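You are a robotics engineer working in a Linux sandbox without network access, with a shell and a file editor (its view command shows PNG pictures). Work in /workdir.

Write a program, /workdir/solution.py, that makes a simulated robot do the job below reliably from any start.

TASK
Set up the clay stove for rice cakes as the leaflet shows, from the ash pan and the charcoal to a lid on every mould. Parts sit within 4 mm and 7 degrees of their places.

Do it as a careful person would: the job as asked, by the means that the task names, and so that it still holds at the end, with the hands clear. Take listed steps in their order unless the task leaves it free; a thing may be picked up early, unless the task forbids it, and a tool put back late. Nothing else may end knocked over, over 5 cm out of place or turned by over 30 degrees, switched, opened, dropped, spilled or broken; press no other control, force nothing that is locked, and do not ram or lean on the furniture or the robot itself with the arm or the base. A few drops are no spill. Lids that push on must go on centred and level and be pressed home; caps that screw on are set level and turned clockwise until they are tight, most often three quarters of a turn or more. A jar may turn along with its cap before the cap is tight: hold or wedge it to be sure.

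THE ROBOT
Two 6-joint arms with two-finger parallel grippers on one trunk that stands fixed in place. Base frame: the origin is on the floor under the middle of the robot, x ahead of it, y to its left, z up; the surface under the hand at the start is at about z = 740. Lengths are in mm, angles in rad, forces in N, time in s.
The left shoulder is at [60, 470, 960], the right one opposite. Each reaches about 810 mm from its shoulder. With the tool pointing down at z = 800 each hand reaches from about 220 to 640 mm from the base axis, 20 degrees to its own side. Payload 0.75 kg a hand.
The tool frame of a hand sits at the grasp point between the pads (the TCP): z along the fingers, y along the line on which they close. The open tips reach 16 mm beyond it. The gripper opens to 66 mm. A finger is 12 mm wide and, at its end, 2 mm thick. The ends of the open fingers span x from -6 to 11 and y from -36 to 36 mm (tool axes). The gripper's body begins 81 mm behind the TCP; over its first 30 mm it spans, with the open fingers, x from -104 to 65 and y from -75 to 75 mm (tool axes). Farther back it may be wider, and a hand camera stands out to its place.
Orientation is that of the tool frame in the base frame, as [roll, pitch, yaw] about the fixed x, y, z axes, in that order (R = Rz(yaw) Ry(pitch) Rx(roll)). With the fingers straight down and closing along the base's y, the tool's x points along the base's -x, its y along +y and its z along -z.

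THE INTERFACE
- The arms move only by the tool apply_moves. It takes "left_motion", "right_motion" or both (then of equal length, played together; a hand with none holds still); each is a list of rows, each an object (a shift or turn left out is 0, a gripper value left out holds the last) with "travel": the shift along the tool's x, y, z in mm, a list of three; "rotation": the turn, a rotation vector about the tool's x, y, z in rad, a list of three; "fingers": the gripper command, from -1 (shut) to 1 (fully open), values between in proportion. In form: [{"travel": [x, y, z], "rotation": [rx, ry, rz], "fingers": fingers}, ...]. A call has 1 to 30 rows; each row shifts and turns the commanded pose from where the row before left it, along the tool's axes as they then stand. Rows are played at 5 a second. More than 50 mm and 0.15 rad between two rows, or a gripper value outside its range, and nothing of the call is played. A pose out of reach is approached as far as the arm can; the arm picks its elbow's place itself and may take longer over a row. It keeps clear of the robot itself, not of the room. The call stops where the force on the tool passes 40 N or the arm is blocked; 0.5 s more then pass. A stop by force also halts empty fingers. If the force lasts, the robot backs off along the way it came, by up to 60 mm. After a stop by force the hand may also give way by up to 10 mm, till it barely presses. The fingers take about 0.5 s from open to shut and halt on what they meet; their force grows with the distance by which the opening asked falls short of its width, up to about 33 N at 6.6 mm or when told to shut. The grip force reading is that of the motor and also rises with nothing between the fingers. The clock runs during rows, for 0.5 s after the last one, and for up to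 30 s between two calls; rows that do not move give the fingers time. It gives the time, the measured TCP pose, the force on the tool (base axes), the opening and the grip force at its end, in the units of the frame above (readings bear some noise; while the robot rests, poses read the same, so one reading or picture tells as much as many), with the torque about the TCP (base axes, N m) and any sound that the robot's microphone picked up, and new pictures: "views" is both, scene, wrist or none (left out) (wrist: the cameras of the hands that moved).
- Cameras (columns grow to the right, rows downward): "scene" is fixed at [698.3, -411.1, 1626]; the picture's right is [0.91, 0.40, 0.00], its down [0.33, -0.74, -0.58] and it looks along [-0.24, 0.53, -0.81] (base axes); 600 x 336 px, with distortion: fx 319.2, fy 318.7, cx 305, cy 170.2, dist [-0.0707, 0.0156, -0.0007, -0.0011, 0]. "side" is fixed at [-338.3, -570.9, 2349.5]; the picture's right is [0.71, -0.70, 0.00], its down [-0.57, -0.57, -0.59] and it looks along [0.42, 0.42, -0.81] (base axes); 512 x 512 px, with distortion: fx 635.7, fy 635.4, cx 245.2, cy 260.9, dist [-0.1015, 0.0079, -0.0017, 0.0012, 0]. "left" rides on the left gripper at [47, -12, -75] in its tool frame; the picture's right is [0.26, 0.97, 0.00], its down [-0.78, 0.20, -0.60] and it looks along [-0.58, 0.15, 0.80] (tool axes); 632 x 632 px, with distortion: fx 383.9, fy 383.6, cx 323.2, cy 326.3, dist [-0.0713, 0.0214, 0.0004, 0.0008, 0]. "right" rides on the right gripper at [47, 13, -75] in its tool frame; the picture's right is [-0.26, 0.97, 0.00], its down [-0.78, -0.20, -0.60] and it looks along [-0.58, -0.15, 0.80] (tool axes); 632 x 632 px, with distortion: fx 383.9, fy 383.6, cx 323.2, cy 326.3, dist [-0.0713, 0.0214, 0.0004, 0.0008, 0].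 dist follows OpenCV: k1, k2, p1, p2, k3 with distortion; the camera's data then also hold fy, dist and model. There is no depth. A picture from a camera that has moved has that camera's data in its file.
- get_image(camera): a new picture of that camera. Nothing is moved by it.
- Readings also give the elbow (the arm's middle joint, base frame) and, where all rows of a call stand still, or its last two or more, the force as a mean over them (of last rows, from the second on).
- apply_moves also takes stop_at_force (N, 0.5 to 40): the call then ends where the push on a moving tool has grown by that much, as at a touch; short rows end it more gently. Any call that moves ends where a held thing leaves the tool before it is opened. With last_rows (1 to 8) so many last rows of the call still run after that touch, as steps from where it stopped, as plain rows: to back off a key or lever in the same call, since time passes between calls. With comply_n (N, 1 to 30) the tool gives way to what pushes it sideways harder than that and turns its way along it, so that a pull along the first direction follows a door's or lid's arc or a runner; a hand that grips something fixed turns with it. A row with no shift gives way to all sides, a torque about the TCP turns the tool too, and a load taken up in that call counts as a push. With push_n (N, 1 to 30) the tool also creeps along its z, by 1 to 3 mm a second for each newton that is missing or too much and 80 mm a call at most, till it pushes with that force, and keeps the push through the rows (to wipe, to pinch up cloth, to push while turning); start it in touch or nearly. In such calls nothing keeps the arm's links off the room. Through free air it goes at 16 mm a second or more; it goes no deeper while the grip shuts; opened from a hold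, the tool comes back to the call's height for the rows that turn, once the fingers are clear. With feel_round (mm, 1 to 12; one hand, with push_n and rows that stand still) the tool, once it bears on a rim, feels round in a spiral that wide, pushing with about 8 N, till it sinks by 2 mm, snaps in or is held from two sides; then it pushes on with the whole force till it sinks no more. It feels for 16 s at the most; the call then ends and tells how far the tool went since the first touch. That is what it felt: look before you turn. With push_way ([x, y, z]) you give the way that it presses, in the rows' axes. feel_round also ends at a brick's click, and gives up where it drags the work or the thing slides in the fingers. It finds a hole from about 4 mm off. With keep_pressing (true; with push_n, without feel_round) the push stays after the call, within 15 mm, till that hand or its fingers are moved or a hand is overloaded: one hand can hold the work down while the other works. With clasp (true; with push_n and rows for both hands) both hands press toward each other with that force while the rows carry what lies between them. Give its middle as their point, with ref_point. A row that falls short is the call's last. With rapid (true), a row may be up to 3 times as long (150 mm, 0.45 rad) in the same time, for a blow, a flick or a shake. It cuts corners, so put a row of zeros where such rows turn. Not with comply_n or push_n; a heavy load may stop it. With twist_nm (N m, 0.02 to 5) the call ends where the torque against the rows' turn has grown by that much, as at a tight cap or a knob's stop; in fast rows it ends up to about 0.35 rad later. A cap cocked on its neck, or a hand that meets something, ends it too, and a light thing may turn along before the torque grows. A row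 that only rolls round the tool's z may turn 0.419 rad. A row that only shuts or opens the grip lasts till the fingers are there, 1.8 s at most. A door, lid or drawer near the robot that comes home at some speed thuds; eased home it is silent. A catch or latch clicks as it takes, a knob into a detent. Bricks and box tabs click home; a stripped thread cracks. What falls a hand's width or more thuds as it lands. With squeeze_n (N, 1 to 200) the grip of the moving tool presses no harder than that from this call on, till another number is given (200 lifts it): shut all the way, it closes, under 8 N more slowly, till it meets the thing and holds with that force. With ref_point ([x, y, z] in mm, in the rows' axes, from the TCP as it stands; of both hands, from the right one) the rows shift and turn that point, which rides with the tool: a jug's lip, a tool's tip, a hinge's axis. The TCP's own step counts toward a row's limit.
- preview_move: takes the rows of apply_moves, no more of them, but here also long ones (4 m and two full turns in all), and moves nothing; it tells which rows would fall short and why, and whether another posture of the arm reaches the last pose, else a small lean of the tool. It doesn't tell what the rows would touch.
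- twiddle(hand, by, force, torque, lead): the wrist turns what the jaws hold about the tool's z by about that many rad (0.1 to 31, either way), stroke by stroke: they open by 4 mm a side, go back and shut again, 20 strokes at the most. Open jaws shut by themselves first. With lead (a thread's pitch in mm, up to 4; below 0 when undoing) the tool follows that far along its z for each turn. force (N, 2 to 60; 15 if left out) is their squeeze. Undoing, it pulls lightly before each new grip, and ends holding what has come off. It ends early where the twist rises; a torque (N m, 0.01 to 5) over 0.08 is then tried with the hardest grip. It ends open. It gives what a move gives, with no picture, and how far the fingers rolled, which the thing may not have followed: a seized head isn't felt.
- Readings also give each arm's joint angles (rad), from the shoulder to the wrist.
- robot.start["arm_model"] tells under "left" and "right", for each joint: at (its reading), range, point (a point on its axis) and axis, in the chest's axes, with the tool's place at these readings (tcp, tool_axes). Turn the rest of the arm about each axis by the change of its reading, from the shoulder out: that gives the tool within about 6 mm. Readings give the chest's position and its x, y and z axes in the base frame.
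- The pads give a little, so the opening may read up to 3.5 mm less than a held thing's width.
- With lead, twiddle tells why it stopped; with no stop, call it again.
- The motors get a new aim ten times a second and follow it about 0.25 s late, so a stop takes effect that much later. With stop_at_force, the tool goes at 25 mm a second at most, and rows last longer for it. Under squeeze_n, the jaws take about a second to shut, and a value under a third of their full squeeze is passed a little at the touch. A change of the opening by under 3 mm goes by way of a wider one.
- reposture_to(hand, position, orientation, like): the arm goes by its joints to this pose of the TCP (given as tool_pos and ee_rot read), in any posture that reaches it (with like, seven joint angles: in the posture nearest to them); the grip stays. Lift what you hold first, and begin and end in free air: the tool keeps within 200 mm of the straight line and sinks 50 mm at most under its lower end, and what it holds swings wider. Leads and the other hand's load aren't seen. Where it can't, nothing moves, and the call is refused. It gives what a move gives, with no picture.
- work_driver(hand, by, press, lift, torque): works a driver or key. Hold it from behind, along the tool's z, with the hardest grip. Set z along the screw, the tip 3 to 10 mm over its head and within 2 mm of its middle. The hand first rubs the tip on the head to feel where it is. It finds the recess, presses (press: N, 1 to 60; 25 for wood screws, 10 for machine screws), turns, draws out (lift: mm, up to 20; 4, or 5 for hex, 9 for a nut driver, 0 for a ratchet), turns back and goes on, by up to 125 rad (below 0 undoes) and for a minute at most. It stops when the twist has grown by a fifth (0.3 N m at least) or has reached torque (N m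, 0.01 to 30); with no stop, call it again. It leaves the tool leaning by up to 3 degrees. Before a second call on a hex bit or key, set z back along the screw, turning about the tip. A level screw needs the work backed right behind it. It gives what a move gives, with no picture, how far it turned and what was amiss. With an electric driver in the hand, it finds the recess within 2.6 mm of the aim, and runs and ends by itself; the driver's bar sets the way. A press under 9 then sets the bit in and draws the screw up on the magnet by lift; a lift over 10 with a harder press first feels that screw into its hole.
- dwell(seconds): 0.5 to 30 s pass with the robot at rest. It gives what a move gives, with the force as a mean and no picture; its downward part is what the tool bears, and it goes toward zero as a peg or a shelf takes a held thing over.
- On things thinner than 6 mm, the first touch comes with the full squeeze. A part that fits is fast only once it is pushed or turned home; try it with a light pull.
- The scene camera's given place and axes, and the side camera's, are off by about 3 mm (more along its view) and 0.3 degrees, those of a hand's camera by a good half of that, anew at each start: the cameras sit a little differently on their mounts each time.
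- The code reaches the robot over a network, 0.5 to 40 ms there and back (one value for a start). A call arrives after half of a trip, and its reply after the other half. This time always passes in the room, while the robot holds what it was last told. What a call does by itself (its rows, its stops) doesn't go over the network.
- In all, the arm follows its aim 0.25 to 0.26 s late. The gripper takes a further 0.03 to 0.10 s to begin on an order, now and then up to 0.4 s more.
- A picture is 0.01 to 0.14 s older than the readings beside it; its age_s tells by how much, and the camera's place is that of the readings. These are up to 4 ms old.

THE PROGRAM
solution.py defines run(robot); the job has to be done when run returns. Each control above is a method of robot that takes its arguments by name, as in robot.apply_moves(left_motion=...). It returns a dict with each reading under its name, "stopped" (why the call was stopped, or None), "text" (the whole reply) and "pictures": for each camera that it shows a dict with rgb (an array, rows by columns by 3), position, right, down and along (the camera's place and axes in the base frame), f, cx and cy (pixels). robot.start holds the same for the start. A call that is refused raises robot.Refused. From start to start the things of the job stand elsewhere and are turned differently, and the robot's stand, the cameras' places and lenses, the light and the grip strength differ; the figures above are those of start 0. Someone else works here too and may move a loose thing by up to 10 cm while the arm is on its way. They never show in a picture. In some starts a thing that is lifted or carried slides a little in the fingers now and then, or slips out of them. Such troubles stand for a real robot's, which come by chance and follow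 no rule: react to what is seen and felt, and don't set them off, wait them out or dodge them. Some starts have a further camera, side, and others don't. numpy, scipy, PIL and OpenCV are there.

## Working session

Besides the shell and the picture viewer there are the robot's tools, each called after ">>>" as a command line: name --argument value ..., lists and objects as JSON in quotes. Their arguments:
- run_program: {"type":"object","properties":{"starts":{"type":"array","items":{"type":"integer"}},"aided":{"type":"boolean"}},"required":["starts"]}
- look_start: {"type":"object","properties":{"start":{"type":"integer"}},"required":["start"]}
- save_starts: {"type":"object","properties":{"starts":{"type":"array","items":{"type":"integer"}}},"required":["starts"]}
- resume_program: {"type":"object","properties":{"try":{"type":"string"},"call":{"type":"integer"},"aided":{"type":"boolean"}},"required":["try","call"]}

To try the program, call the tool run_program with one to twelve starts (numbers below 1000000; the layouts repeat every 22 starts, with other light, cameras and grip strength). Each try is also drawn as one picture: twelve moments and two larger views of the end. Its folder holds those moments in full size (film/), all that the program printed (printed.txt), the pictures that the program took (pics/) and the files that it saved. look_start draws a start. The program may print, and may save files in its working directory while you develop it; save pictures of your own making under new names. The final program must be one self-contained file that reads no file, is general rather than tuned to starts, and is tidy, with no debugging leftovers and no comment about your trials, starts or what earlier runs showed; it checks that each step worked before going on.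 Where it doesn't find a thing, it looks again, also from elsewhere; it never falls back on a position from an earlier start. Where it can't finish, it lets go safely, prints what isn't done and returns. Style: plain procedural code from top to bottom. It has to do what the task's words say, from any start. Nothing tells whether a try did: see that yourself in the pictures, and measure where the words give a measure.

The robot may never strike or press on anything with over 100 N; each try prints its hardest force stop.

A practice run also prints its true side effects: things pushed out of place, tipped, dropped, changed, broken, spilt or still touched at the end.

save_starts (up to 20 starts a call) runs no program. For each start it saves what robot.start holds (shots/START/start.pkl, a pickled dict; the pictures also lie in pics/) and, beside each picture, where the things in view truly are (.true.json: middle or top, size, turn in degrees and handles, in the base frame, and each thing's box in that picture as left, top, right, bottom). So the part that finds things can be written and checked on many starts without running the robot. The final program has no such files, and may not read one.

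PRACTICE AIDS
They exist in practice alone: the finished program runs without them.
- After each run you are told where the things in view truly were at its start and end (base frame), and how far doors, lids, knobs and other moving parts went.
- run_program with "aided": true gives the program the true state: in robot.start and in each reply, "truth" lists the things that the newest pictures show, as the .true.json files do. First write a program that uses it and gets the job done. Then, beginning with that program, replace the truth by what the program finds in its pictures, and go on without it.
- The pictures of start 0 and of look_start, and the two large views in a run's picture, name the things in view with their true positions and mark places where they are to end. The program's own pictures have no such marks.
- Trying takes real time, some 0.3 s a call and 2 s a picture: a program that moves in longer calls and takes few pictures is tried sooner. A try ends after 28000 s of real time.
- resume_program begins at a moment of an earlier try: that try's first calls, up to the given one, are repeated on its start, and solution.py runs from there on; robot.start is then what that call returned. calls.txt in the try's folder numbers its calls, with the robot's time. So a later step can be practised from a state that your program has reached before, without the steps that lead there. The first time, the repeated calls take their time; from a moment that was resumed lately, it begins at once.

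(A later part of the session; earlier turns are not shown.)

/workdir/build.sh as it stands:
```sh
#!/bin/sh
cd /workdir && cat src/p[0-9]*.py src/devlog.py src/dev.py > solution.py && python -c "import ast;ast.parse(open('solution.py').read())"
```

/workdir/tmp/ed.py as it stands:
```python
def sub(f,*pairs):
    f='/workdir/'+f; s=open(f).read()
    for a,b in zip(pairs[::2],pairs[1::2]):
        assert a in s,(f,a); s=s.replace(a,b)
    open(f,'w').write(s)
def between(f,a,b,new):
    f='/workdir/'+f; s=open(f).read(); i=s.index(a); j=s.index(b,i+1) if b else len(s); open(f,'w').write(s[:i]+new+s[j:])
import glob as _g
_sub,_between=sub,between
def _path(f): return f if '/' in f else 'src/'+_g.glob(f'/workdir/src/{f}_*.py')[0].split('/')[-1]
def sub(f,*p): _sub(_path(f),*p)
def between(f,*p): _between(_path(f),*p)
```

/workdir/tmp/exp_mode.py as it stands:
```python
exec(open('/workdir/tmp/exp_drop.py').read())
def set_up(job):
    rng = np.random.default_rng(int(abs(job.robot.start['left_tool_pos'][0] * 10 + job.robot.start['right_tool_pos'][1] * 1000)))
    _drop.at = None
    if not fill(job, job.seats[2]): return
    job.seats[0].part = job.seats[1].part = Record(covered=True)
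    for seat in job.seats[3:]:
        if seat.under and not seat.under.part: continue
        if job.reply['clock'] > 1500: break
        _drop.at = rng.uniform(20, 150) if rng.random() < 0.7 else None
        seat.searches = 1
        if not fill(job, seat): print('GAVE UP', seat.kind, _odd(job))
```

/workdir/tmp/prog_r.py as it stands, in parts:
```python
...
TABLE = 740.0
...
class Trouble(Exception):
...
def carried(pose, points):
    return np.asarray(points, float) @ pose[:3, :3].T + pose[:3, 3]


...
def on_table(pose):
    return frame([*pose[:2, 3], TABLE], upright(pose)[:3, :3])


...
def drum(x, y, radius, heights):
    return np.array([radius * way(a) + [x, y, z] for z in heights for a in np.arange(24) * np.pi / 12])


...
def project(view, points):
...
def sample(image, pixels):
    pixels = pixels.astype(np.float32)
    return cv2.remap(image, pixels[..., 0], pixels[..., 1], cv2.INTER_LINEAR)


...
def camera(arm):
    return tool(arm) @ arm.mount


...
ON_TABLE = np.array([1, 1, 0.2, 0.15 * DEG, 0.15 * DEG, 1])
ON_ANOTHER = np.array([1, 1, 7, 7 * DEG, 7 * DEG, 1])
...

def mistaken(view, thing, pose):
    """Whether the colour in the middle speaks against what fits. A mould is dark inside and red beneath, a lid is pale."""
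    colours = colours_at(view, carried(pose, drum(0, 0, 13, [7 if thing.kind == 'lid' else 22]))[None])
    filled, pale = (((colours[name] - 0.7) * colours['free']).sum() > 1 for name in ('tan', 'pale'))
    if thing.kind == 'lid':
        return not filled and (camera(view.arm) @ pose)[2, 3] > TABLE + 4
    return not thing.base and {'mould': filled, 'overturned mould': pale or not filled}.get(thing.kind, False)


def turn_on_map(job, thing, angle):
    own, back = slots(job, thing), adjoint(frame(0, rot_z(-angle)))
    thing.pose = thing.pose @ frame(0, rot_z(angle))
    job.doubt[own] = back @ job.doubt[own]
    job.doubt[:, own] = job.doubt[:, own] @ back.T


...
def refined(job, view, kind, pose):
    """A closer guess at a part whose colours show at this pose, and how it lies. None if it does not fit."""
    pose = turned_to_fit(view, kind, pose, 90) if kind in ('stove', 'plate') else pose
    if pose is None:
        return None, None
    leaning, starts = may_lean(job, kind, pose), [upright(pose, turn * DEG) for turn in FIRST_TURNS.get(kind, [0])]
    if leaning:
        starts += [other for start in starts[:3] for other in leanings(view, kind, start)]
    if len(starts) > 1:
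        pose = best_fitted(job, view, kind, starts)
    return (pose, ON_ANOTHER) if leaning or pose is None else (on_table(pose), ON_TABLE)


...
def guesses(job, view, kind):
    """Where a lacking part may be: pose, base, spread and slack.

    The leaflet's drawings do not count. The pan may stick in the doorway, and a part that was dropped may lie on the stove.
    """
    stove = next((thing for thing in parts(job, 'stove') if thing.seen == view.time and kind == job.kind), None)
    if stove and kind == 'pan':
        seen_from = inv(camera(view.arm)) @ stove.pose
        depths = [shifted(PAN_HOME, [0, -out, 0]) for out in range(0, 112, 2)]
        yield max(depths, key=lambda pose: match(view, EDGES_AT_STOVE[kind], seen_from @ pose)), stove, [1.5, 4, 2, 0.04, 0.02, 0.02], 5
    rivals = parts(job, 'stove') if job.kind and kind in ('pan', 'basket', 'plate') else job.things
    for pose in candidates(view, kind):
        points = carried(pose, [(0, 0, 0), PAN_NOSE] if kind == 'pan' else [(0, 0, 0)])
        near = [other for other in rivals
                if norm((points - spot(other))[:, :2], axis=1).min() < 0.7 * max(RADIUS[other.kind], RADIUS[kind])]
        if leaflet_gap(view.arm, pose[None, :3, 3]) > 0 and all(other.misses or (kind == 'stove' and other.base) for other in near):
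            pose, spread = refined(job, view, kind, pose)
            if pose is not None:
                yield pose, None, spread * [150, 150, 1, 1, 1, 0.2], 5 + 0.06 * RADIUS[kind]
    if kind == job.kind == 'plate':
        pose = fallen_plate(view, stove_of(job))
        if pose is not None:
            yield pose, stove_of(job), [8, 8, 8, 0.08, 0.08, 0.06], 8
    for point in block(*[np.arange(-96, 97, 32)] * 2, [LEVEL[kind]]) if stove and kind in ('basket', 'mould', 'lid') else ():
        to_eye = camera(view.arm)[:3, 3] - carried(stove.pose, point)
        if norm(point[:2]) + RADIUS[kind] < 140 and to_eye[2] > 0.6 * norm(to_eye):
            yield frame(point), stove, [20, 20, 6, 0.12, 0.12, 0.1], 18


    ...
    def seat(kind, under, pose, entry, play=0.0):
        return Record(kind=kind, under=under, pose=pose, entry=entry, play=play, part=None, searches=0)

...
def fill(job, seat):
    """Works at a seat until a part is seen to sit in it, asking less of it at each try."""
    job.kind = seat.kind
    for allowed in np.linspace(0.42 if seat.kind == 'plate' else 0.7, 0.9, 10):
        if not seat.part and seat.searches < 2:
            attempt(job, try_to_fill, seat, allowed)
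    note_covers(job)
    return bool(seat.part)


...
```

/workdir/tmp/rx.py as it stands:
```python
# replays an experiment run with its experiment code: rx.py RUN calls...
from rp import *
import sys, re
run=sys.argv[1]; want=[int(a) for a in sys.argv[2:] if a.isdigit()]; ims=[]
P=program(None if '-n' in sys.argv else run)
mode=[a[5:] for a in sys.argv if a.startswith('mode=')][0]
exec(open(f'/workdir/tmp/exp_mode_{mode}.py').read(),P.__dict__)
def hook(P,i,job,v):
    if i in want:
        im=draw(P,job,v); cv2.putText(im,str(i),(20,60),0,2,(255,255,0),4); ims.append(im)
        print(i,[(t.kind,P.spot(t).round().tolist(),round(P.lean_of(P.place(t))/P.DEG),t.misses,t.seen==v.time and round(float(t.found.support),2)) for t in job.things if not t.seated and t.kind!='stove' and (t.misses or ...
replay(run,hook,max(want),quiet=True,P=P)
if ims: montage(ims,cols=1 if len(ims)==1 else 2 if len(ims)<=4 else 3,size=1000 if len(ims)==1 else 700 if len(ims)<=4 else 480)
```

```bash
cd /workdir/tmp && cp -r ../src src_036 && python - <<'EOF'
from ed import *
between('p2','def mistaken(','def turn_on_map','''def mistaken(view, thing, pose):
    """Whether the colour in the middle speaks against what fits. A mould is dark inside and red beneath, a lid is pale."""
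    pixels = project(view, carried(pose, drum(0, 0, 13, [7 if thing.kind == 'lid' else 22])))[None]
    shown = sample(view.rgb, pixels)[sample(view.free, pixels) > 0]
    red, green, _ = np.percentile(shown, 35, axis=0) if len(shown) > 4 else np.zeros(3)
    dark, pale = red < 100, green > 0.555 * red
    if thing.kind == 'lid':
        return dark and (camera(view.arm) @ pose)[2, 3] > TABLE + 4
    return not thing.base and {'mould': not dark, 'overturned mould': dark or pale}.get(thing.kind, False)


''')
sub('p2','''    return (pose, ON_ANOTHER) if leaning or pose is None else (on_table(pose), ON_TABLE)''',
'''    if pose is None or (leaning and pose[2, 3] < TABLE - 7):
        return None, None
    return (pose, ON_ANOTHER) if leaning else (on_table(pose), ON_TABLE)''',
'np.arange(-96, 97, 32)','np.arange(-128, 129, 32)',
'RADIUS[kind] < 140 and to_eye','RADIUS[kind] < 166 and to_eye')
sub('p5','''    for allowed in np.linspace(0.42 if seat.kind == 'plate' else 0.7, 0.9, 10):
''','''    for allowed in np.r_[np.linspace(0.42 if seat.kind == 'plate' else 0.7, 0.9, 10), [0.9] * 6]:
''')
EOF
python rx.py 036_start161 254 255 256 mode=d36 -n | cut -c1-260; cat rs.py
```

```text
254 [('mould', [552.0, 194.0, 861.0], 7, 0, 0.91)]
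255 [('lid', [345.0, 118.0, 740.0], 0, 0, 1.0), ('mould', [552.0, 194.0, 861.0], 7, 0, 0.82)]
  File "/workdir/tmp/prog_r.py", line 544, in take_view
    picture = job.reply['pictures'][arm.name]
              ~~~~~~~~~~~~~~~~~~~~~^^^^^^^^^^
KeyError: 'left'

# replays from a saved state: rs.py RUN statecall calls... [-n] [-v]
from rp import *
import sys
run=sys.argv[1]; s0=int(sys.argv[2]); want=[int(a) for a in sys.argv[3:] if a.isdigit()]
P=program(None if '-n' in sys.argv else run); L=load(run); S=pickle.load(open(f'/workdir/runs/{run}/states.pkl','rb'))
s=max(k for k in S if k<=s0); job=unpickle(S[s]); R=Replay(L,10**6); R.i=s; job.robot=R; P.note(job,L[s][2]); ims=[]
look=P.look
def hooked(job,arm,*a,**k):
    v=look(job,arm,*a,**k)
    if '-v' in sys.argv or R.i in want: print(R.i,arm.name,[(t.kind,P.spot(t).round().tolist(),round(P.lean_of(P.place(t))/P.DEG),t.misses,t.seen==v.time and round(float(t.found.support),2)) for t in job.things if not t.seated and t.kind!='stove' and (t.misses or t.seen==v.time)])
    if R.i in want:
        im=draw(P,job,v); cv2.putText(im,str(R.i),(20,60),0,2,(255,255,0),4); ims.append(im)
    if R.i>=max(want): raise Done()
    return v
P.look=hooked; P._emit=lambda *w:None
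try:
    for seat in job.seats:
        if not seat.part: P.fill(job,seat)
except Done: pass
if ims: montage(ims,cols=1 if len(ims)==1 else 2 if len(ims)<=4 else 3,size=1000 if len(ims)==1 else 700 if len(ims)<=4 else 480)
```

```bash
cd /workdir && rm tmp/exp_mode.py && ./build.sh && python -c "import ast;ast.parse(open('solution.py').read())"
```

```text
(no output)
```

>>> run_program --starts '[165,166,167,168,169,170,171,172,173,174]' --aided true

```text
start 165: the program ran to its end; ended at 884 s after 527 calls; force stops 1, the hardest at 40 N; side effects: none; picture: runs/037_start165/film.png
truly, at the start (base frame, mm): clay stove middle [466.0, 166.0, 800.0], turned -86.0 degrees; ash pan middle [270.0, 444.0, 756.0], turned 11.0 degrees; charcoal basket middle [281.0, 624.0, 768.0], turned -132.0 degrees; mould plate middle [498.0, 471.0, 745.0], turned -86.0 degrees; clay mould middle [278.0, 66.0, 751.0], turned -105.0 degrees; mould lid middle [304.0, -124.0, 757.0], turned 94.0 degrees; clay mould middle [561.0, -315.0, 751.0], turned -175.0 degrees; mould lid middle [271.0, 253.0, 757.0], turned -150.0 degrees; clay mould middle [275.0, -348.0, 751.0], turned 154.0 degrees; mould lid middle [271.0, -213.0, 757.0], turned 50.0 degrees; clay mould middle [386.0, -45.0, 751.0], turned -105.0 degrees; mould lid middle [401.0, -134.0, 757.0], turned 18.0 degrees; clay mould middle [494.0, -204.0, 751.0], turned 98.0 degrees; mould lid middle [654.0, -58.0, 757.0], turned -118.0 degrees; clay mould middle [511.0, -30.0, 751.0], turned -125.0 degrees; mould lid middle [637.0, -188.0, 757.0], turned 64.0 degrees
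truly, at the end (base frame, mm): clay stove middle [496.0, 158.0, 800.0], turned -170.0 degrees; ash pan middle [485.0, 232.0, 764.0], turned -170.0 degrees; charcoal basket middle [497.0, 158.0, 812.0], turned 150.0 degrees; mould plate middle [494.0, 160.0, 857.0], turned -170.0 degrees; clay mould middle [495.0, 159.0, 861.0], turned -79.0 degrees; mould lid middle [483.0, 226.0, 884.0], turned 119.0 degrees; clay mould middle [559.0, 136.0, 861.0], turned -58.0 degrees; mould lid middle [496.0, 159.0, 884.0], turned -124.0 degrees; clay mould middle [443.0, 115.0, 861.0], turned 179.0 degrees; mould lid middle [443.0, 115.0, 884.0], turned 91.0 degrees; clay mould middle [546.0, 203.0, 861.0], turned -49.0 degrees; mould lid middle [432.0, 181.0, 884.0], turned 41.0 degrees; clay mould middle [432.0, 182.0, 861.0], turned -162.0 degrees; mould lid middle [508.0, 91.0, 884.0], turned -7.0 degrees; clay mould middle [482.0, 226.0, 861.0], turned -69.0 degrees; mould lid middle [558.0, 136.0, 884.0], turned 148.0 degrees
The stove is set up.
clock 883.8 calls 528

start 166: the program ran to its end; ended at 775 s after 475 calls; force stops 0; side effects: none; picture: runs/037_start166/film.png
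truly, at the start (base frame, mm): clay stove middle [476.0, 307.0, 800.0], turned -88.0 degrees; ash pan middle [281.0, 325.0, 756.0], turned 176.0 degrees; charcoal basket middle [337.0, 806.0, 768.0], turned 6.0 degrees; mould plate middle [430.0, 594.0, 745.0], turned -180.0 degrees; clay mould middle [257.0, 173.0, 751.0], turned 173.0 degrees; mould lid middle [262.0, 31.0, 757.0], turned -92.0 degrees; clay mould middle [602.0, -83.0, 751.0], turned -17.0 degrees; mould lid middle [357.0, 120.0, 757.0], turned -90.0 degrees; clay mould middle [256.0, -211.0, 751.0], turned 79.0 degrees; mould lid middle [395.0, -245.0, 757.0], turned -20.0 degrees; clay mould middle [433.0, 125.0, 751.0], turned -89.0 degrees; mould lid middle [349.0, 22.0, 757.0], turned -56.0 degrees; clay mould middle [445.0, -3.0, 751.0], turned 115.0 degrees; mould lid middle [533.0, 116.0, 757.0], turned -87.0 degrees; clay mould middle [702.0, 239.0, 751.0], turned -27.0 degrees; mould lid middle [575.0, 35.0, 757.0], turned -16.0 degrees
truly, at the end (base frame, mm): clay stove middle [473.0, 346.0, 800.0], turned -39.0 degrees; ash pan middle [427.0, 288.0, 764.0], turned -39.0 degrees; charcoal basket middle [472.0, 346.0, 812.0], turned -63.0 degrees; mould plate middle [473.0, 347.0, 857.0], turned 141.0 degrees; clay mould middle [473.0, 346.0, 861.0], turned -180.0 degrees; mould lid middle [539.0, 335.0, 884.0], turned -41.0 degrees; clay mould middle [497.0, 282.0, 861.0], turned 81.0 degrees; mould lid middle [473.0, 347.0, 884.0], turned -69.0 degrees; clay mould middle [405.0, 359.0, 861.0], turned 102.0 degrees; mould lid middle [497.0, 282.0, 884.0], turned 47.0 degrees; clay mould middle [540.0, 335.0, 861.0], turned -52.0 degrees; mould lid middle [516.0, 399.0, 884.0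], turned -4.0 degrees; clay mould middle [515.0, 399.0, 861.0], turned 151.0 degrees; mould lid middle [448.0, 411.0, 884.0], turned -63.0 degrees; clay mould middle [448.0, 410.0, 861.0], turned -79.0 degrees; mould lid middle [430.0, 293.0, 884.0], turned 5.0 degrees
The stove is set up.
clock 774.6 calls 476

start 167: the program ran to its end; ended at 669 s after 400 calls; force stops 0; side effects: none; picture: runs/037_start167/film.png
truly, at the start (base frame, mm): clay stove middle [468.0, 268.0, 800.0], turned -88.0 degrees; ash pan middle [289.0, 505.0, 756.0], turned 0.0 degrees; charcoal basket middle [267.0, 712.0, 768.0], turned 165.0 degrees; mould plate middle [481.0, 597.0, 745.0], turned -86.0 degrees; clay mould middle [291.0, 202.0, 751.0], turned 95.0 degrees; mould lid middle [257.0, 13.0, 757.0], turned 80.0 degrees; clay mould middle [252.0, -85.0, 751.0], turned -87.0 degrees; mould lid middle [391.0, 80.0, 757.0], turned -91.0 degrees; clay mould middle [345.0, -10.0, 751.0], turned -94.0 degrees; mould lid middle [364.0, -191.0, 757.0], turned 180.0 degrees; clay mould middle [486.0, 83.0, 751.0], turned 2.0 degrees; mould lid middle [640.0, 33.0, 757.0], turned -171.0 degrees; clay mould middle [347.0, -102.0, 751.0], turned 77.0 degrees; mould lid middle [446.0, -80.0, 757.0], turned -28.0 degrees; clay mould middle [539.0, -17.0, 751.0], turned -112.0 degrees; mould lid middle [554.0, -178.0, 757.0], turned 89.0 degrees
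truly, at the end (base frame, mm): clay stove middle [474.0, 284.0, 800.0], turned -146.0 degrees; ash pan middle [433.0, 346.0, 764.0], turned -145.0 degrees; charcoal basket middle [473.0, 285.0, 812.0], turned 64.0 degrees; mould plate middle [474.0, 284.0, 857.0], turned -146.0 degrees; clay mould middle [475.0, 283.0, 861.0], turned -170.0 degrees; mould lid middle [505.0, 345.0, 884.0], turned 130.0 degrees; clay mould middle [407.0, 279.0, 861.0], turned 38.0 degrees; mould lid middle [437.0, 340.0, 884.0], turned -70.0 degrees; clay mould middle [505.0, 346.0, 861.0], turned -14.0 degrees; mould lid middle [512.0, 227.0, 884.0], turned -131.0 degrees; clay mould middle [437.0, 340.0, 861.0], turned 22.0 degrees; mould lid middle [444.0, 223.0, 884.0], turned 125.0 degrees; clay mould middle [444.0, 223.0, 861.0], turned 67.0 degrees; mould lid middle [407.0, 278.0, 884.0], turned -7.0 degrees; clay mould middle [512.0, 227.0, 861.0], turned -92.0 degrees; mould lid middle [541.0, 289.0, 884.0], turned 155.0 degrees
the basket slipped out of the fingers
The stove is set up.
clock 669.2 calls 401

start 168: the program ran to its end; ended at 695 s after 432 calls; force stops 0; side effects: none; picture: runs/037_start168/film.png
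truly, at the start (base frame, mm): clay stove middle [455.0, 295.0, 800.0], turned -90.0 degrees; ash pan middle [290.0, 570.0, 756.0], turned -16.0 degrees; charcoal basket middle [281.0, 783.0, 768.0], turned -95.0 degrees; mould plate middle [506.0, 622.0, 745.0], turned -93.0 degrees; clay mould middle [253.0, 353.0, 751.0], turned 167.0 degrees; mould lid middle [310.0, -122.0, 757.0], turned -2.0 degrees; clay mould middle [268.0, 211.0, 751.0], turned -114.0 degrees; mould lid middle [355.0, 97.0, 757.0], turned -34.0 degrees; clay mould middle [266.0, -24.0, 751.0], turned -92.0 degrees; mould lid middle [368.0, -18.0, 757.0], turned 79.0 degrees; clay mould middle [462.0, 107.0, 751.0], turned -94.0 degrees; mould lid middle [467.0, -1.0, 757.0], turned -120.0 degrees; clay mould middle [663.0, 126.0, 751.0], turned -25.0 degrees; mould lid middle [557.0, -177.0, 757.0], turned -73.0 degrees; clay mould middle [676.0, 238.0, 751.0], turned 22.0 degrees; mould lid middle [576.0, -78.0, 757.0], turned 76.0 degrees
truly, at the end (base frame, mm): clay stove middle [458.0, 335.0, 800.0], turned -145.0 degrees; ash pan middle [417.0, 397.0, 764.0], turned -145.0 degrees; charcoal basket middle [459.0, 335.0, 812.0], turned -179.0 degrees; mould plate middle [460.0, 334.0, 857.0], turned -145.0 degrees; clay mould middle [458.0, 334.0, 861.0], turned -52.0 degrees; mould lid middle [430.0, 273.0, 884.0], turned 33.0 degrees; clay mould middle [488.0, 396.0, 861.0], turned -33.0 degrees; mould lid middle [488.0, 398.0, 884.0], turned 17.0 degrees; clay mould middle [420.0, 392.0, 861.0], turned -26.0 degrees; mould lid middle [420.0, 392.0, 884.0], turned 130.0 degrees; clay mould middle [391.0, 328.0, 861.0], turned -27.0 degrees; mould lid middle [392.0, 329.0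, 884.0], turned -99.0 degrees; clay mould middle [498.0, 280.0, 861.0], turned -19.0 degrees; mould lid middle [527.0, 341.0, 884.0], turned -7.0 degrees; clay mould middle [430.0, 272.0, 861.0], turned -77.0 degrees; mould lid middle [498.0, 281.0, 884.0], turned 127.0 degrees
The stove is set up.
clock 694.5 calls 433

start 169: the program ran to its end; ended at 659 s after 374 calls; force stops 1, the hardest at 40 N; side effects: none; picture: runs/037_start169/film.png
truly, at the start (base frame, mm): clay stove middle [487.0, 246.0, 800.0], turned -91.0 degrees; ash pan middle [286.0, 441.0, 756.0], turned -167.0 degrees; charcoal basket middle [288.0, 706.0, 768.0], turned -103.0 degrees; mould plate middle [502.0, 583.0, 745.0], turned -97.0 degrees; clay mould middle [244.0, 300.0, 751.0], turned 171.0 degrees; mould lid middle [370.0, -59.0, 757.0], turned -163.0 degrees; clay mould middle [235.0, -91.0, 751.0], turned 14.0 degrees; mould lid middle [358.0, 43.0, 757.0], turned -104.0 degrees; clay mould middle [633.0, -175.0, 751.0], turned 121.0 degrees; mould lid middle [545.0, -297.0, 757.0], turned 146.0 degrees; clay mould middle [455.0, 64.0, 751.0], turned -86.0 degrees; mould lid middle [257.0, 77.0, 757.0], turned 15.0 degrees; clay mould middle [516.0, -15.0, 751.0], turned 12.0 degrees; mould lid middle [537.0, 70.0, 757.0], turned -90.0 degrees; clay mould middle [667.0, 79.0, 751.0], turned 103.0 degrees; mould lid middle [527.0, -113.0, 757.0], turned -119.0 degrees
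truly, at the end (base frame, mm): clay stove middle [507.0, 180.0, 800.0], turned -150.0 degrees; ash pan middle [470.0, 244.0, 764.0], turned -149.0 degrees; charcoal basket middle [507.0, 178.0, 812.0], turned -178.0 degrees; mould plate middle [508.0, 181.0, 857.0], turned -150.0 degrees; clay mould middle [508.0, 179.0, 861.0], turned -54.0 degrees; mould lid middle [370.0, -59.0, 757.0], turned -163.0 degrees; clay mould middle [474.0, 238.0, 861.0], turned 164.0 degrees; mould lid middle [358.0, 43.0, 757.0], turned -104.0 degrees; clay mould middle [542.0, 121.0, 861.0], turned -119.0 degrees; mould lid middle [545.0, -297.0, 757.0], turned 146.0 degrees; clay mould middle [542.0, 239.0, 861.0], turned -179.0 degrees; mould lid middle [257.0, 77.0, 757.0], turned 15.0 degrees; clay mould middle [475.0, 121.0, 861.0], turned 47.0 degrees; mould lid middle [447.0, 15.0, 757.0], turned -138.0 degrees; clay mould middle [667.0, 79.0, 751.0], turned 103.0 degrees; mould lid middle [527.0, -113.0, 757.0], turned -119.0 degrees
the left arm was stopped: out of reach
the left arm was stopped: stopped in row 2 (left hand): the force on the tool passed its limit at 40 N (the readings are from after the stop); the commanded pose is now the measured one
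the hand has no room to set the mould down
the fingers missed the mould
the mould has moved
no arm can bring the mould to its place
no arm can bring the mould to its place
no arm can bring the mould to its place
no arm can bring the mould to its place
no arm can bring the mould to its place
no arm can bring the mould to its place
no arm can bring the mould to its place
no arm can bring the mould to its place
no arm can bring the mould to its place
no arm can bring the mould to its place
no arm can bring the mould to its place
no arm can bring the mould to its place
no arm can bring the mould to its place
no arm can bring the mould to its place
no arm can bring the mould to its place
Not done: 1 mould, 7 lid
clock 659.2 calls 375

start 170: the program ran to its end; ended at 824 s after 501 calls; force stops 0; side effects: none; picture: runs/037_start170/film.png
truly, at the start (base frame, mm): clay stove middle [441.0, 281.0, 800.0], turned -86.0 degrees; ash pan middle [243.0, 478.0, 756.0], turned 1.0 degrees; charcoal basket middle [284.0, 706.0, 768.0], turned 83.0 degrees; mould plate middle [487.0, 577.0, 745.0], turned -93.0 degrees; clay mould middle [248.0, 224.0, 751.0], turned 11.0 degrees; mould lid middle [271.0, 93.0, 757.0], turned -168.0 degrees; clay mould middle [343.0, -134.0, 751.0], turned -143.0 degrees; mould lid middle [523.0, -163.0, 757.0], turned -93.0 degrees; clay mould middle [325.0, -8.0, 751.0], turned -111.0 degrees; mould lid middle [393.0, -233.0, 757.0], turned -102.0 degrees; clay mould middle [645.0, 150.0, 751.0], turned -17.0 degrees; mould lid middle [417.0, 63.0, 757.0], turned -153.0 degrees; clay mould middle [446.0, -139.0, 751.0], turned -83.0 degrees; mould lid middle [626.0, -118.0, 757.0], turned 18.0 degrees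; clay mould middle [541.0, 14.0, 751.0], turned -80.0 degrees; mould lid middle [442.0, -27.0, 757.0], turned 105.0 degrees
truly, at the end (base frame, mm): clay stove middle [450.0, 289.0, 800.0], turned -154.0 degrees; ash pan middle [419.0, 357.0, 764.0], turned -154.0 degrees; charcoal basket middle [450.0, 290.0, 812.0], turned 18.0 degrees; mould plate middle [450.0, 290.0, 857.0], turned -154.0 degrees; clay mould middle [449.0, 289.0, 861.0], turned -174.0 degrees; mould lid middle [488.0, 346.0, 884.0], turned -157.0 degrees; clay mould middle [382.0, 295.0, 861.0], turned -72.0 degrees; mould lid middle [480.0, 229.0, 884.0], turned -8.0 degrees; clay mould middle [489.0, 346.0, 861.0], turned -73.0 degrees; mould lid middle [411.0, 232.0, 884.0], turned -19.0 degrees; clay mould middle [411.0, 233.0, 861.0], turned -96.0 degrees; mould lid middle [420.0, 351.0, 884.0], turned -143.0 degrees; clay mould middle [479.0, 229.0, 861.0], turned -73.0 degrees; mould lid middle [519.0, 284.0, 884.0], turned 43.0 degrees; clay mould middle [421.0, 351.0, 861.0], turned -69.0 degrees; mould lid middle [382.0, 294.0, 884.0], turned 126.0 degrees
the plate is not where it was seen
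the pan did not go into the opening
the left arm was stopped: stopped in row 5 (left hand): the held thing left the tool; the commanded pose is now the measured one
The stove is set up.
clock 823.6 calls 502

start 171: the program ran to its end; ended at 653 s after 367 calls; force stops 0; side effects: none; picture: runs/037_start171/film.png
truly, at the start (base frame, mm): clay stove middle [481.0, 348.0, 800.0], turned -88.0 degrees; ash pan middle [272.0, 505.0, 756.0], turned -12.0 degrees; charcoal basket middle [298.0, 726.0, 768.0], turned -6.0 degrees; mould plate middle [496.0, 688.0, 745.0], turned 89.0 degrees; clay mould middle [284.0, 253.0, 751.0], turned 119.0 degrees; mould lid middle [264.0, -22.0, 757.0], turned -76.0 degrees; clay mould middle [580.0, 110.0, 751.0], turned 91.0 degrees; mould lid middle [268.0, -134.0, 757.0], turned 179.0 degrees; clay mould middle [357.0, 32.0, 751.0], turned -90.0 degrees; mould lid middle [249.0, 138.0, 757.0], turned -24.0 degrees; clay mould middle [498.0, 126.0, 751.0], turned -100.0 degrees; mould lid middle [381.0, -159.0, 757.0], turned -5.0 degrees; clay mould middle [612.0, -116.0, 751.0], turned 83.0 degrees; mould lid middle [345.0, 142.0, 757.0], turned 132.0 degrees; clay mould middle [514.0, -12.0, 751.0], turned -127.0 degrees; mould lid middle [729.0, 241.0, 757.0], turned 35.0 degrees
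truly, at the end (base frame, mm): clay stove middle [486.0, 361.0, 800.0], turned -144.0 degrees; ash pan middle [444.0, 422.0, 764.0], turned -144.0 degrees; charcoal basket middle [486.0, 360.0, 812.0], turned -60.0 degrees; mould plate middle [486.0, 360.0, 857.0], turned 36.0 degrees; clay mould middle [486.0, 361.0, 861.0], turned 155.0 degrees; mould lid middle [418.0, 354.0, 884.0], turned 6.0 degrees; clay mould middle [419.0, 353.0, 861.0], turned 157.0 degrees; mould lid middle [460.0, 297.0, 884.0], turned -120.0 degrees; clay mould middle [446.0, 416.0, 861.0], turned -4.0 degrees; mould lid middle [514.0, 422.0, 884.0], turned 8.0 degrees; clay mould middle [513.0, 422.0, 861.0], turned -14.0 degrees; mould lid middle [528.0, 306.0, 884.0], turned 38.0 degrees; clay mould middle [555.0, 368.0, 861.0], turned 167.0 degrees; mould lid middle [446.0, 417.0, 884.0], turned -147.0 degrees; clay mould middle [459.0, 297.0, 861.0], turned -136.0 degrees; mould lid middle [555.0, 368.0, 884.0], turned 42.0 degrees
the fingers missed the mould
the mould is not where it was seen
the left arm was stopped: stopped in row 5 (left hand): the held thing left the tool; the commanded pose is now the measured one
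the right arm was stopped: stopped in row 8 (right hand): the held thing left the tool; the commanded pose is now the measured one
the lid slipped out of the fingers
The stove is set up.
clock 652.9 calls 368

start 172: the program ran to its end; ended at 935 s after 539 calls; force stops 1, the hardest at 40 N; side effects: none; picture: runs/037_start172/film.png
truly, at the start (base frame, mm): clay stove middle [554.0, 141.0, 800.0], turned -90.0 degrees; ash pan middle [316.0, 418.0, 756.0], turned -4.0 degrees; charcoal basket middle [383.0, 660.0, 768.0], turned -154.0 degrees; mould plate middle [532.0, 449.0, 745.0], turned 176.0 degrees; clay mould middle [306.0, 144.0, 751.0], turned 28.0 degrees; mould lid middle [301.0, -47.0, 757.0], turned -27.0 degrees; clay mould middle [305.0, -351.0, 751.0], turned 18.0 degrees; mould lid middle [435.0, -55.0, 757.0], turned -25.0 degrees; clay mould middle [391.0, -204.0, 751.0], turned 96.0 degrees; mould lid middle [302.0, -180.0, 757.0], turned -116.0 degrees; clay mould middle [570.0, -119.0, 751.0], turned 158.0 degrees; mould lid middle [677.0, -139.0, 757.0], turned -141.0 degrees; clay mould middle [484.0, -178.0, 751.0], turned -104.0 degrees; mould lid middle [578.0, -33.0, 757.0], turned -85.0 degrees; clay mould middle [612.0, -289.0, 751.0], turned 10.0 degrees; mould lid middle [587.0, -206.0, 757.0], turned -90.0 degrees
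truly, at the end (base frame, mm): clay stove middle [554.0, 141.0, 800.0], turned -90.0 degrees; ash pan middle [479.0, 140.0, 764.0], turned -90.0 degrees; charcoal basket middle [553.0, 141.0, 812.0], turned 116.0 degrees; mould plate middle [553.0, 140.0, 857.0], turned -90.0 degrees; clay mould middle [554.0, 140.0, 861.0], turned 13.0 degrees; mould lid middle [520.0, 200.0, 884.0], turned 6.0 degrees; clay mould middle [588.0, 81.0, 861.0], turned 0.0 degrees; mould lid middle [486.0, 141.0, 884.0], turned -10.0 degrees; clay mould middle [520.0, 199.0, 861.0], turned 141.0 degrees; mould lid middle [521.0, 82.0, 884.0], turned -86.0 degrees; clay mould middle [520.0, 81.0, 861.0], turned -158.0 degrees; mould lid middle [588.0, 200.0, 884.0], turned -15.0 degrees; clay mould middle [486.0, 140.0, 861.0], turned -14.0 degrees; mould lid middle [588.0, 82.0, 884.0], turned 24.0 degrees; clay mould middle [588.0, 200.0, 861.0], turned 42.0 degrees; mould lid middle [622.0, 140.0, 884.0], turned -30.0 degrees
the pan is not where it was seen
the pan has moved
the basket is not where it was seen
the plate has swung in the fingers
the left arm was stopped: stopped in row 4 (left hand): the force on the tool passed its limit at 40 N (the readings are from after the stop); the commanded pose is now the measured one
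the lid slipped out of the fingers
The stove is set up.
clock 935.5 calls 540

start 173: the program ran to its end; ended at 706 s after 394 calls; force stops 0; side effects: none; picture: runs/037_start173/film.png
truly, at the start (base frame, mm): clay stove middle [495.0, 219.0, 800.0], turned -94.0 degrees; ash pan middle [317.0, 455.0, 756.0], turned 9.0 degrees; charcoal basket middle [288.0, 648.0, 768.0], turned 119.0 degrees; mould plate middle [504.0, 542.0, 745.0], turned -91.0 degrees; clay mould middle [295.0, 199.0, 751.0], turned -32.0 degrees; mould lid middle [450.0, -161.0, 757.0], turned -78.0 degrees; clay mould middle [298.0, -267.0, 751.0], turned -4.0 degrees; mould lid middle [370.0, 32.0, 757.0], turned -91.0 degrees; clay mould middle [373.0, -49.0, 751.0], turned -94.0 degrees; mould lid middle [348.0, -169.0, 757.0], turned -80.0 degrees; clay mould middle [279.0, 84.0, 751.0], turned 115.0 degrees; mould lid middle [457.0, 5.0, 757.0], turned -103.0 degrees; clay mould middle [260.0, -139.0, 751.0], turned -30.0 degrees; mould lid middle [561.0, 24.0, 757.0], turned -60.0 degrees; clay mould middle [602.0, -94.0, 751.0], turned 163.0 degrees; mould lid middle [616.0, -290.0, 757.0], turned 164.0 degrees
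truly, at the end (base frame, mm): clay stove middle [515.0, 258.0, 800.0], turned -155.0 degrees; ash pan middle [483.0, 325.0, 764.0], turned -154.0 degrees; charcoal basket middle [514.0, 258.0, 812.0], turned 57.0 degrees; mould plate middle [514.0, 257.0, 857.0], turned -155.0 degrees; clay mould middle [516.0, 257.0, 861.0], turned -6.0 degrees; mould lid middle [545.0, 197.0, 884.0], turned -22.0 degrees; clay mould middle [476.0, 201.0, 861.0], turned -50.0 degrees; mould lid middle [515.0, 258.0, 884.0], turned -50.0 degrees; clay mould middle [486.0, 318.0, 861.0], turned -52.0 degrees; mould lid middle [476.0, 201.0, 884.0], turned -49.0 degrees; clay mould middle [553.0, 314.0, 861.0], turned -174.0 degrees; mould lid middle [486.0, 319.0, 884.0], turned -77.0 degrees; clay mould middle [448.0, 263.0, 861.0], turned 76.0 degrees; mould lid middle [447.0, 263.0, 884.0], turned -37.0 degrees; clay mould middle [544.0, 196.0, 861.0], turned -131.0 degrees; mould lid middle [583.0, 253.0, 884.0], turned 130.0 degrees
The stove is set up.
clock 705.8 calls 395

start 174: the program ran to its end; ended at 836 s after 516 calls; force stops 0; side effects: none; picture: runs/037_start174/film.png
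truly, at the start (base frame, mm): clay stove middle [474.0, 229.0, 800.0], turned -86.0 degrees; ash pan middle [259.0, 434.0, 756.0], turned -19.0 degrees; charcoal basket middle [279.0, 622.0, 768.0], turned 117.0 degrees; mould plate middle [490.0, 546.0, 745.0], turned -92.0 degrees; clay mould middle [263.0, 263.0, 751.0], turned -30.0 degrees; mould lid middle [479.0, -288.0, 757.0], turned -52.0 degrees; clay mould middle [284.0, -127.0, 751.0], turned 67.0 degrees; mould lid middle [453.0, 35.0, 757.0], turned -74.0 degrees; clay mould middle [485.0, -119.0, 751.0], turned 13.0 degrees; mould lid middle [262.0, -233.0, 757.0], turned -60.0 degrees; clay mould middle [277.0, 119.0, 751.0], turned -8.0 degrees; mould lid middle [369.0, 9.0, 757.0], turned -82.0 degrees; clay mould middle [632.0, -183.0, 751.0], turned -127.0 degrees; mould lid middle [388.0, -149.0, 757.0], turned 142.0 degrees; clay mould middle [560.0, 20.0, 751.0], turned 65.0 degrees; mould lid middle [674.0, 77.0, 757.0], turned -103.0 degrees
truly, at the end (base frame, mm): clay stove middle [471.0, 268.0, 800.0], turned -150.0 degrees; ash pan middle [434.0, 332.0, 764.0], turned -149.0 degrees; charcoal basket middle [470.0, 268.0, 812.0], turned 56.0 degrees; mould plate middle [471.0, 269.0, 857.0], turned -151.0 degrees; clay mould middle [471.0, 270.0, 861.0], turned 67.0 degrees; mould lid middle [540.0, 269.0, 884.0], turned 24.0 degrees; clay mould middle [438.0, 328.0, 861.0], turned 127.0 degrees; mould lid middle [439.0, 328.0, 884.0], turned -43.0 degrees; clay mould middle [436.0, 209.0, 861.0], turned 15.0 degrees; mould lid middle [505.0, 209.0, 884.0], turned -15.0 degrees; clay mould middle [505.0, 328.0, 861.0], turned 67.0 degrees; mould lid middle [505.0, 327.0, 884.0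], turned -35.0 degrees; clay mould middle [539.0, 268.0, 861.0], turned -34.0 degrees; mould lid middle [403.0, 268.0, 884.0], turned 173.0 degrees; clay mould middle [403.0, 268.0, 861.0], turned 113.0 degrees; mould lid middle [437.0, 208.0, 884.0], turned 167.0 degrees
the lid slipped out of the fingers
The stove is set up.
clock 835.5 calls 517
```

```bash
cd /workdir && python tmp/chk.py 037 | cut -c1-230; echo; grep -v "sits\|lugs\|sink" runs/037_start169/dev.txt | cut -c1-190 | head -90
```

```text
037_start165 L11 883 s pan 2.1/0 basket 1.0/0 plate 2.8/0 mould 2.5/0 lid 2.1/0 dyaw 0 | in 0 | takes 30 | [] 0
037_start166 L12 774 s pan 0.8/0 basket 1.0/0 plate 1.0/0 mould 2.6/0 lid 1.8/0 dyaw 0 | in 0 | takes 30 | [] 0
037_start167 L13 669 s pan 0.7/0 basket 1.4/0 plate 0.0/0 mould 1.7/0 lid 1.4/0 dyaw 0 | in 0 | takes 26 | ['66 !! the basket slipped out of the fingers'] 1
037_start168 L14 694 s pan 2.0/0 basket 1.0/0 plate 2.2/0 mould 1.7/0 lid 2.1/0 dyaw 0 | in 0 | takes 23 | [] 0
037_start169 L15 659 s pan 0.4/0 basket 2.0/0 plate 1.4/0 mould 133.0/0 lid 418.3/0 dyaw 0 | in 0 | takes 20 | ['151 !! the left arm was stopped: out of reach', '153 !! the left arm was stopped: stopped in row 2 (left hand): the f
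037_start170 L16 823 s pan 2.0/0 basket 1.0/0 plate 1.0/0 mould 1.3/0 lid 1.4/0 dyaw 0 | in 3 | takes 32 | ['51 !! the plate is not where it was seen', '95 !! the pan did not go into the opening', '182 !! the left arm was stopped:
037_start171 L17 652 s pan 1.9/0 basket 1.0/0 plate 1.0/0 mould 2.1/0 lid 2.6/0 dyaw 0 | in 0 | takes 28 | ['108 !! the fingers missed the mould', '112 !! the mould is not where it was seen', '120 !! the left arm was stopped: stop
037_start172 L18 935 s pan 1.2/0 basket 1.0/0 plate 1.4/0 mould 1.3/0 lid 1.0/0 dyaw 0 | in 0 | takes 37 | ['25 !! the pan is not where it was seen', '30 !! the pan has moved', '60 !! the basket is not where it was seen', '89 !! t
037_start173 L19 705 s pan 0.7/0 basket 1.0/0 plate 1.4/0 mould 1.5/0 lid 1.5/0 dyaw 0 | in 0 | takes 27 | [] 0
037_start174 L20 835 s pan 0.4/0 basket 1.0/0 plate 1.0/0 mould 2.0/0 lid 2.3/0 dyaw -1 | in 0 | takes 31 | ['435 !! the lid slipped out of the fingers'] 1

11 door 3.141592653589793 0.8
11 turn wanted [ 78. -70.] now inf door 180
20 drag -38.0 turned -33.2 shift [ 4. 48.] planned [ 3. 49.] from home [ 5. 48.] goal [ 1. 39.]
20 turn wanted [ 75. -30.] now inf door 147
29 drag -33.0 turned -26.5 shift [-42. -18.] planned [-39. -18.] from home [-37.  30.] goal [ 1. 39.]
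29 turn wanted [41.  0.] now 56.0 door 120
30 rehearse L t20 [st85]
31 take L t22 [st89] pan [287 445 740] S1.00 clock 86
32 take L t22 [st93] pan [287 445 740] S0.96 clock 87
36   hold L t22 [ 1.1  0.1  1.  -0.3 -0.6 -0.5] S1.00 op 13.2 [st92]
37   hold L t21 [ 1.  -0.1  0.9 -0.6 -0.2 -0.5] S0.89 op 13.2 [st81]
39   hold L t20 [ 0.6  0.   1.  -0.5 -0.2 -0.1] S0.84 op 13.2 [st100]
40   nose [125.8   2.6  -2.1]
41   hold L t21 [ 0.3  0.1  0.9 -0.5  0.   0. ] S0.69 op 13.2 [st100]
41   nose [122.    2.7  -3.1]
42   hold L t21 [ 2.7  0.2  0.8 -0.5 -0.6 -1.8] S0.80 op 13.2 [st100]
42   nose [117.4   3.2   2.3]
43   nose [125.2   0.3  -2.4]
44   hold L t21 [ 2.7 -4.4 -1.2 -5.1 -0.8 -1.5] S0.81 op 13.2 [st80]
44   nose [126.4  -5.6  -0.7]
45   hold L t25 [ 2.8 -4.8 -1.3 -5.4 -0.8 -1.8] S0.72 op 13.2 []
45   nose [122.1  -0.6   0. ]
46   nose [124.1   2.7  -3.8]
47   hold L t25 [ 2.7 -4.9 -1.5 -5.6 -0.8 -1.7] S0.65 op 13.2 []
47   nose [124.    0.8  -2.8]
48   hold L t25 [ 3.  -4.9 -1.4 -5.6 -1.1 -1.9] S0.76 op 13.2 []
48   nose [123.    1.1  -2. ]
49   in 0 [110.4  -5.5   0.6] [-5.6, 15.2, 0.5]
50   in 0 [93.5 -3.8 -1.7] [-16.7, 12.7, 3.0]
51   home [ 2.8 -4.3 -4.4] [-15.4, 16.4, 4.7]
58 take L t36 [st89 pa71] pan [421 351 742] S0.72 clock 132
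59 take L t36 [st95 pa74] pan [421 351 742] S0.75 clock 133
64   hold L t35 [ 2.7  2.7  1.1  5.1  1.  -2.3] S0.74 op 13.1 [st100]
65   nose [124.5   4.4  -6.3]
66   hold L t29 [-0.  -0.6 -0.1  2.3  0.1  0.2] S0.63 op 13.1 [st95]
66   nose [126.9  -0.7  -9.2]
67   hold L t32 [ 1.  -0.4 -0.2  2.4 -0.  -0.6] S0.74 op 13.1 [st100]
67   nose [116.3   4.9  -0.2]
68   nose [125.2   2.6  -1.8]
69   hold L t32 [ 0.8 -0.7 -0.1  2.3 -0.2 -0.5] S0.72 op 13.1 [st100]
69   nose [122.4   3.   -2.2]
70   hold L t32 [ 3.2 -0.4 -0.2  2.4 -0.5 -2.3] S0.83 op 13.1 [st100]
70   nose [118.3   2.6   1.5]
71   nose [128.5   2.1  -4.7]
72   hold L t32 [ 3.1 -0.6 -0.1  2.3 -0.3 -2.3] S0.76 op 13.1 [st100]
72   nose [122.5   1.7  -2.8]
73   hold L t32 [ 3.2 -0.6 -0.1  2.3 -0.4 -2.3] S0.72 op 13.1 [st100]
73   nose [118.2   3.4  -3.4]
74   in 0 [104.3   0.6   4. ] [2.7, 1.0, 1.2]
75   in 0 [85.1  0.3  5.3] [-7.2, -1.2, 2.3]
76   home [-2.4  0.3  3. ] [-17.3, 9.2, 12.4]
83 take L t1 [] basket [285 708 740] S0.72 clock 172
84 take L t0 [] basket [286 708 740] S0.81 clock 173
88   hold L t0 [-0.3 -0.   1.3  0.1 -1.4  0.1] S0.95 op 16.9 []
89   hold L t2 [-0.9 -0.   0.4  0.2 -0.2  0.1] S0.97 op 16.9 [st89]
90   hold L t0 [-0.9  0.   0.3  0.2 -0.1  0.1] S0.99 op 16.9 [st100]
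95   down [-0.7 -1.6  1.5] tips 215.0
99   down [-0.4 -0.9 -0.2] tips 215.0
103 take L t0 [] plate [501 589 740] S0.90 clock 201
104 take L t0 [] plate [501 589 740] S0.88 clock 203
109   hold L t1 [-0.1  0.2  1.   0.   0.3  1.1] S0.98 op 19.2 []
110   hold L t1 [-0.1  0.2  0.9  0.1  0.4  1.1] S1.00 op 19.2 [ba100]
111   hold L t1 [-0.1  0.2  0.9  0.1  0.5  1.1] S1.00 op 19.2 [ba93]
116   down [ 1.  -0.4  0.1] tips 500.0
120   down [0.7 0.6 0.9] tips 500.0
124 take L t0 [] mould [248 302 740] S0.98 clock 229
128   hold L t0 [ 1.2  0.3 -0.1  1.  -0.8 -0.2] S1.00 op 56.1 []
130   hold L t2 [ 1.1  0.1  0.2  0.2 -1.7 -0.2] S0.98 op 56.1 [st100 pl95]
131   hold L t2 [ 1.4  0.1 -0.  -0.1 -2.2 -0.2] S1.00 op 56.1 [st100 pl96]
138   down [-0.1 -0.3  0.3] tips 2.5
142 take L t22 [st94 pl93 mo80] mould [461  56 740] S0.96 clock 257
151 !! the left arm was stopped: out of reach
153 !! the left arm was stopped: stopped in row 2 (left hand): the force on the tool passed its limit at 40 N (the readings are from after the stop); the commanded pose is now the measured o
157   hold L t21 [-10.2  -0.4   1.4  -0.4  26.6  -0.2] S0.97 op 56.9 []
157 !! the hand has no room to set the mould down
160   hold L t49 [-10.2  -0.5   1.2  -0.5  26.3  -0.2] S0.93 op 56.9 []
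165 take L t0 [] mould [299  -6 740] S1.00 clock 292
169   hold L t1 [ 1.3 -0.6  1.2 -1.8 -2.3 -0.1] S0.91 op 57.3 []
170   hold L t3 [ 1.1 -0.5  1.6 -1.8 -2.  -0.1] S1.00 op 57.3 [st100 pl100 mo100]
171   hold L t3 [ 1.1 -0.9  1.4 -2.6 -2.  -0.1] S0.85 op 57.3 [st96 pl88 mo100]
177   down [-0.2 -0.7  1. ] tips -0.4
182 take L t0 [] mould [243 -88 740] S0.98 clock 321
191   hold L t1 [ 1.5 -0.3 -1.9 -0.3 -0.4 -0.3] S0.98 op 57.0 []
193   hold L t1 [ 1.7 -0.3 -1.9 -0.4 -1.5 -0.3] S0.93 op 57.0 [st80 pl100 mo100 mo100]
194   hold L t2 [ 1.8 -0.4 -2.  -1.1 -1.6 -0.3] S1.00 op 57.0 [st87 pl100 mo97 mo100]
200   down [0.9 1.1 1. ] tips 4.0
203   down [ 0.7 -0.1  1.4] tips 4.0
207 take L t32 [] mould [ 356 -149  740] S0.99 clock 354
212   hold L t32 [-0.7 -0.2 -1.   0.2 -0.2 -0. ] S0.95 op 56.8 []
213   hold L t32 [-1.1 -0.1 -0.8  0.3 -0.2 -0. ] S0.93 op 56.8 [st87 pl100 mo68 mo100]
```

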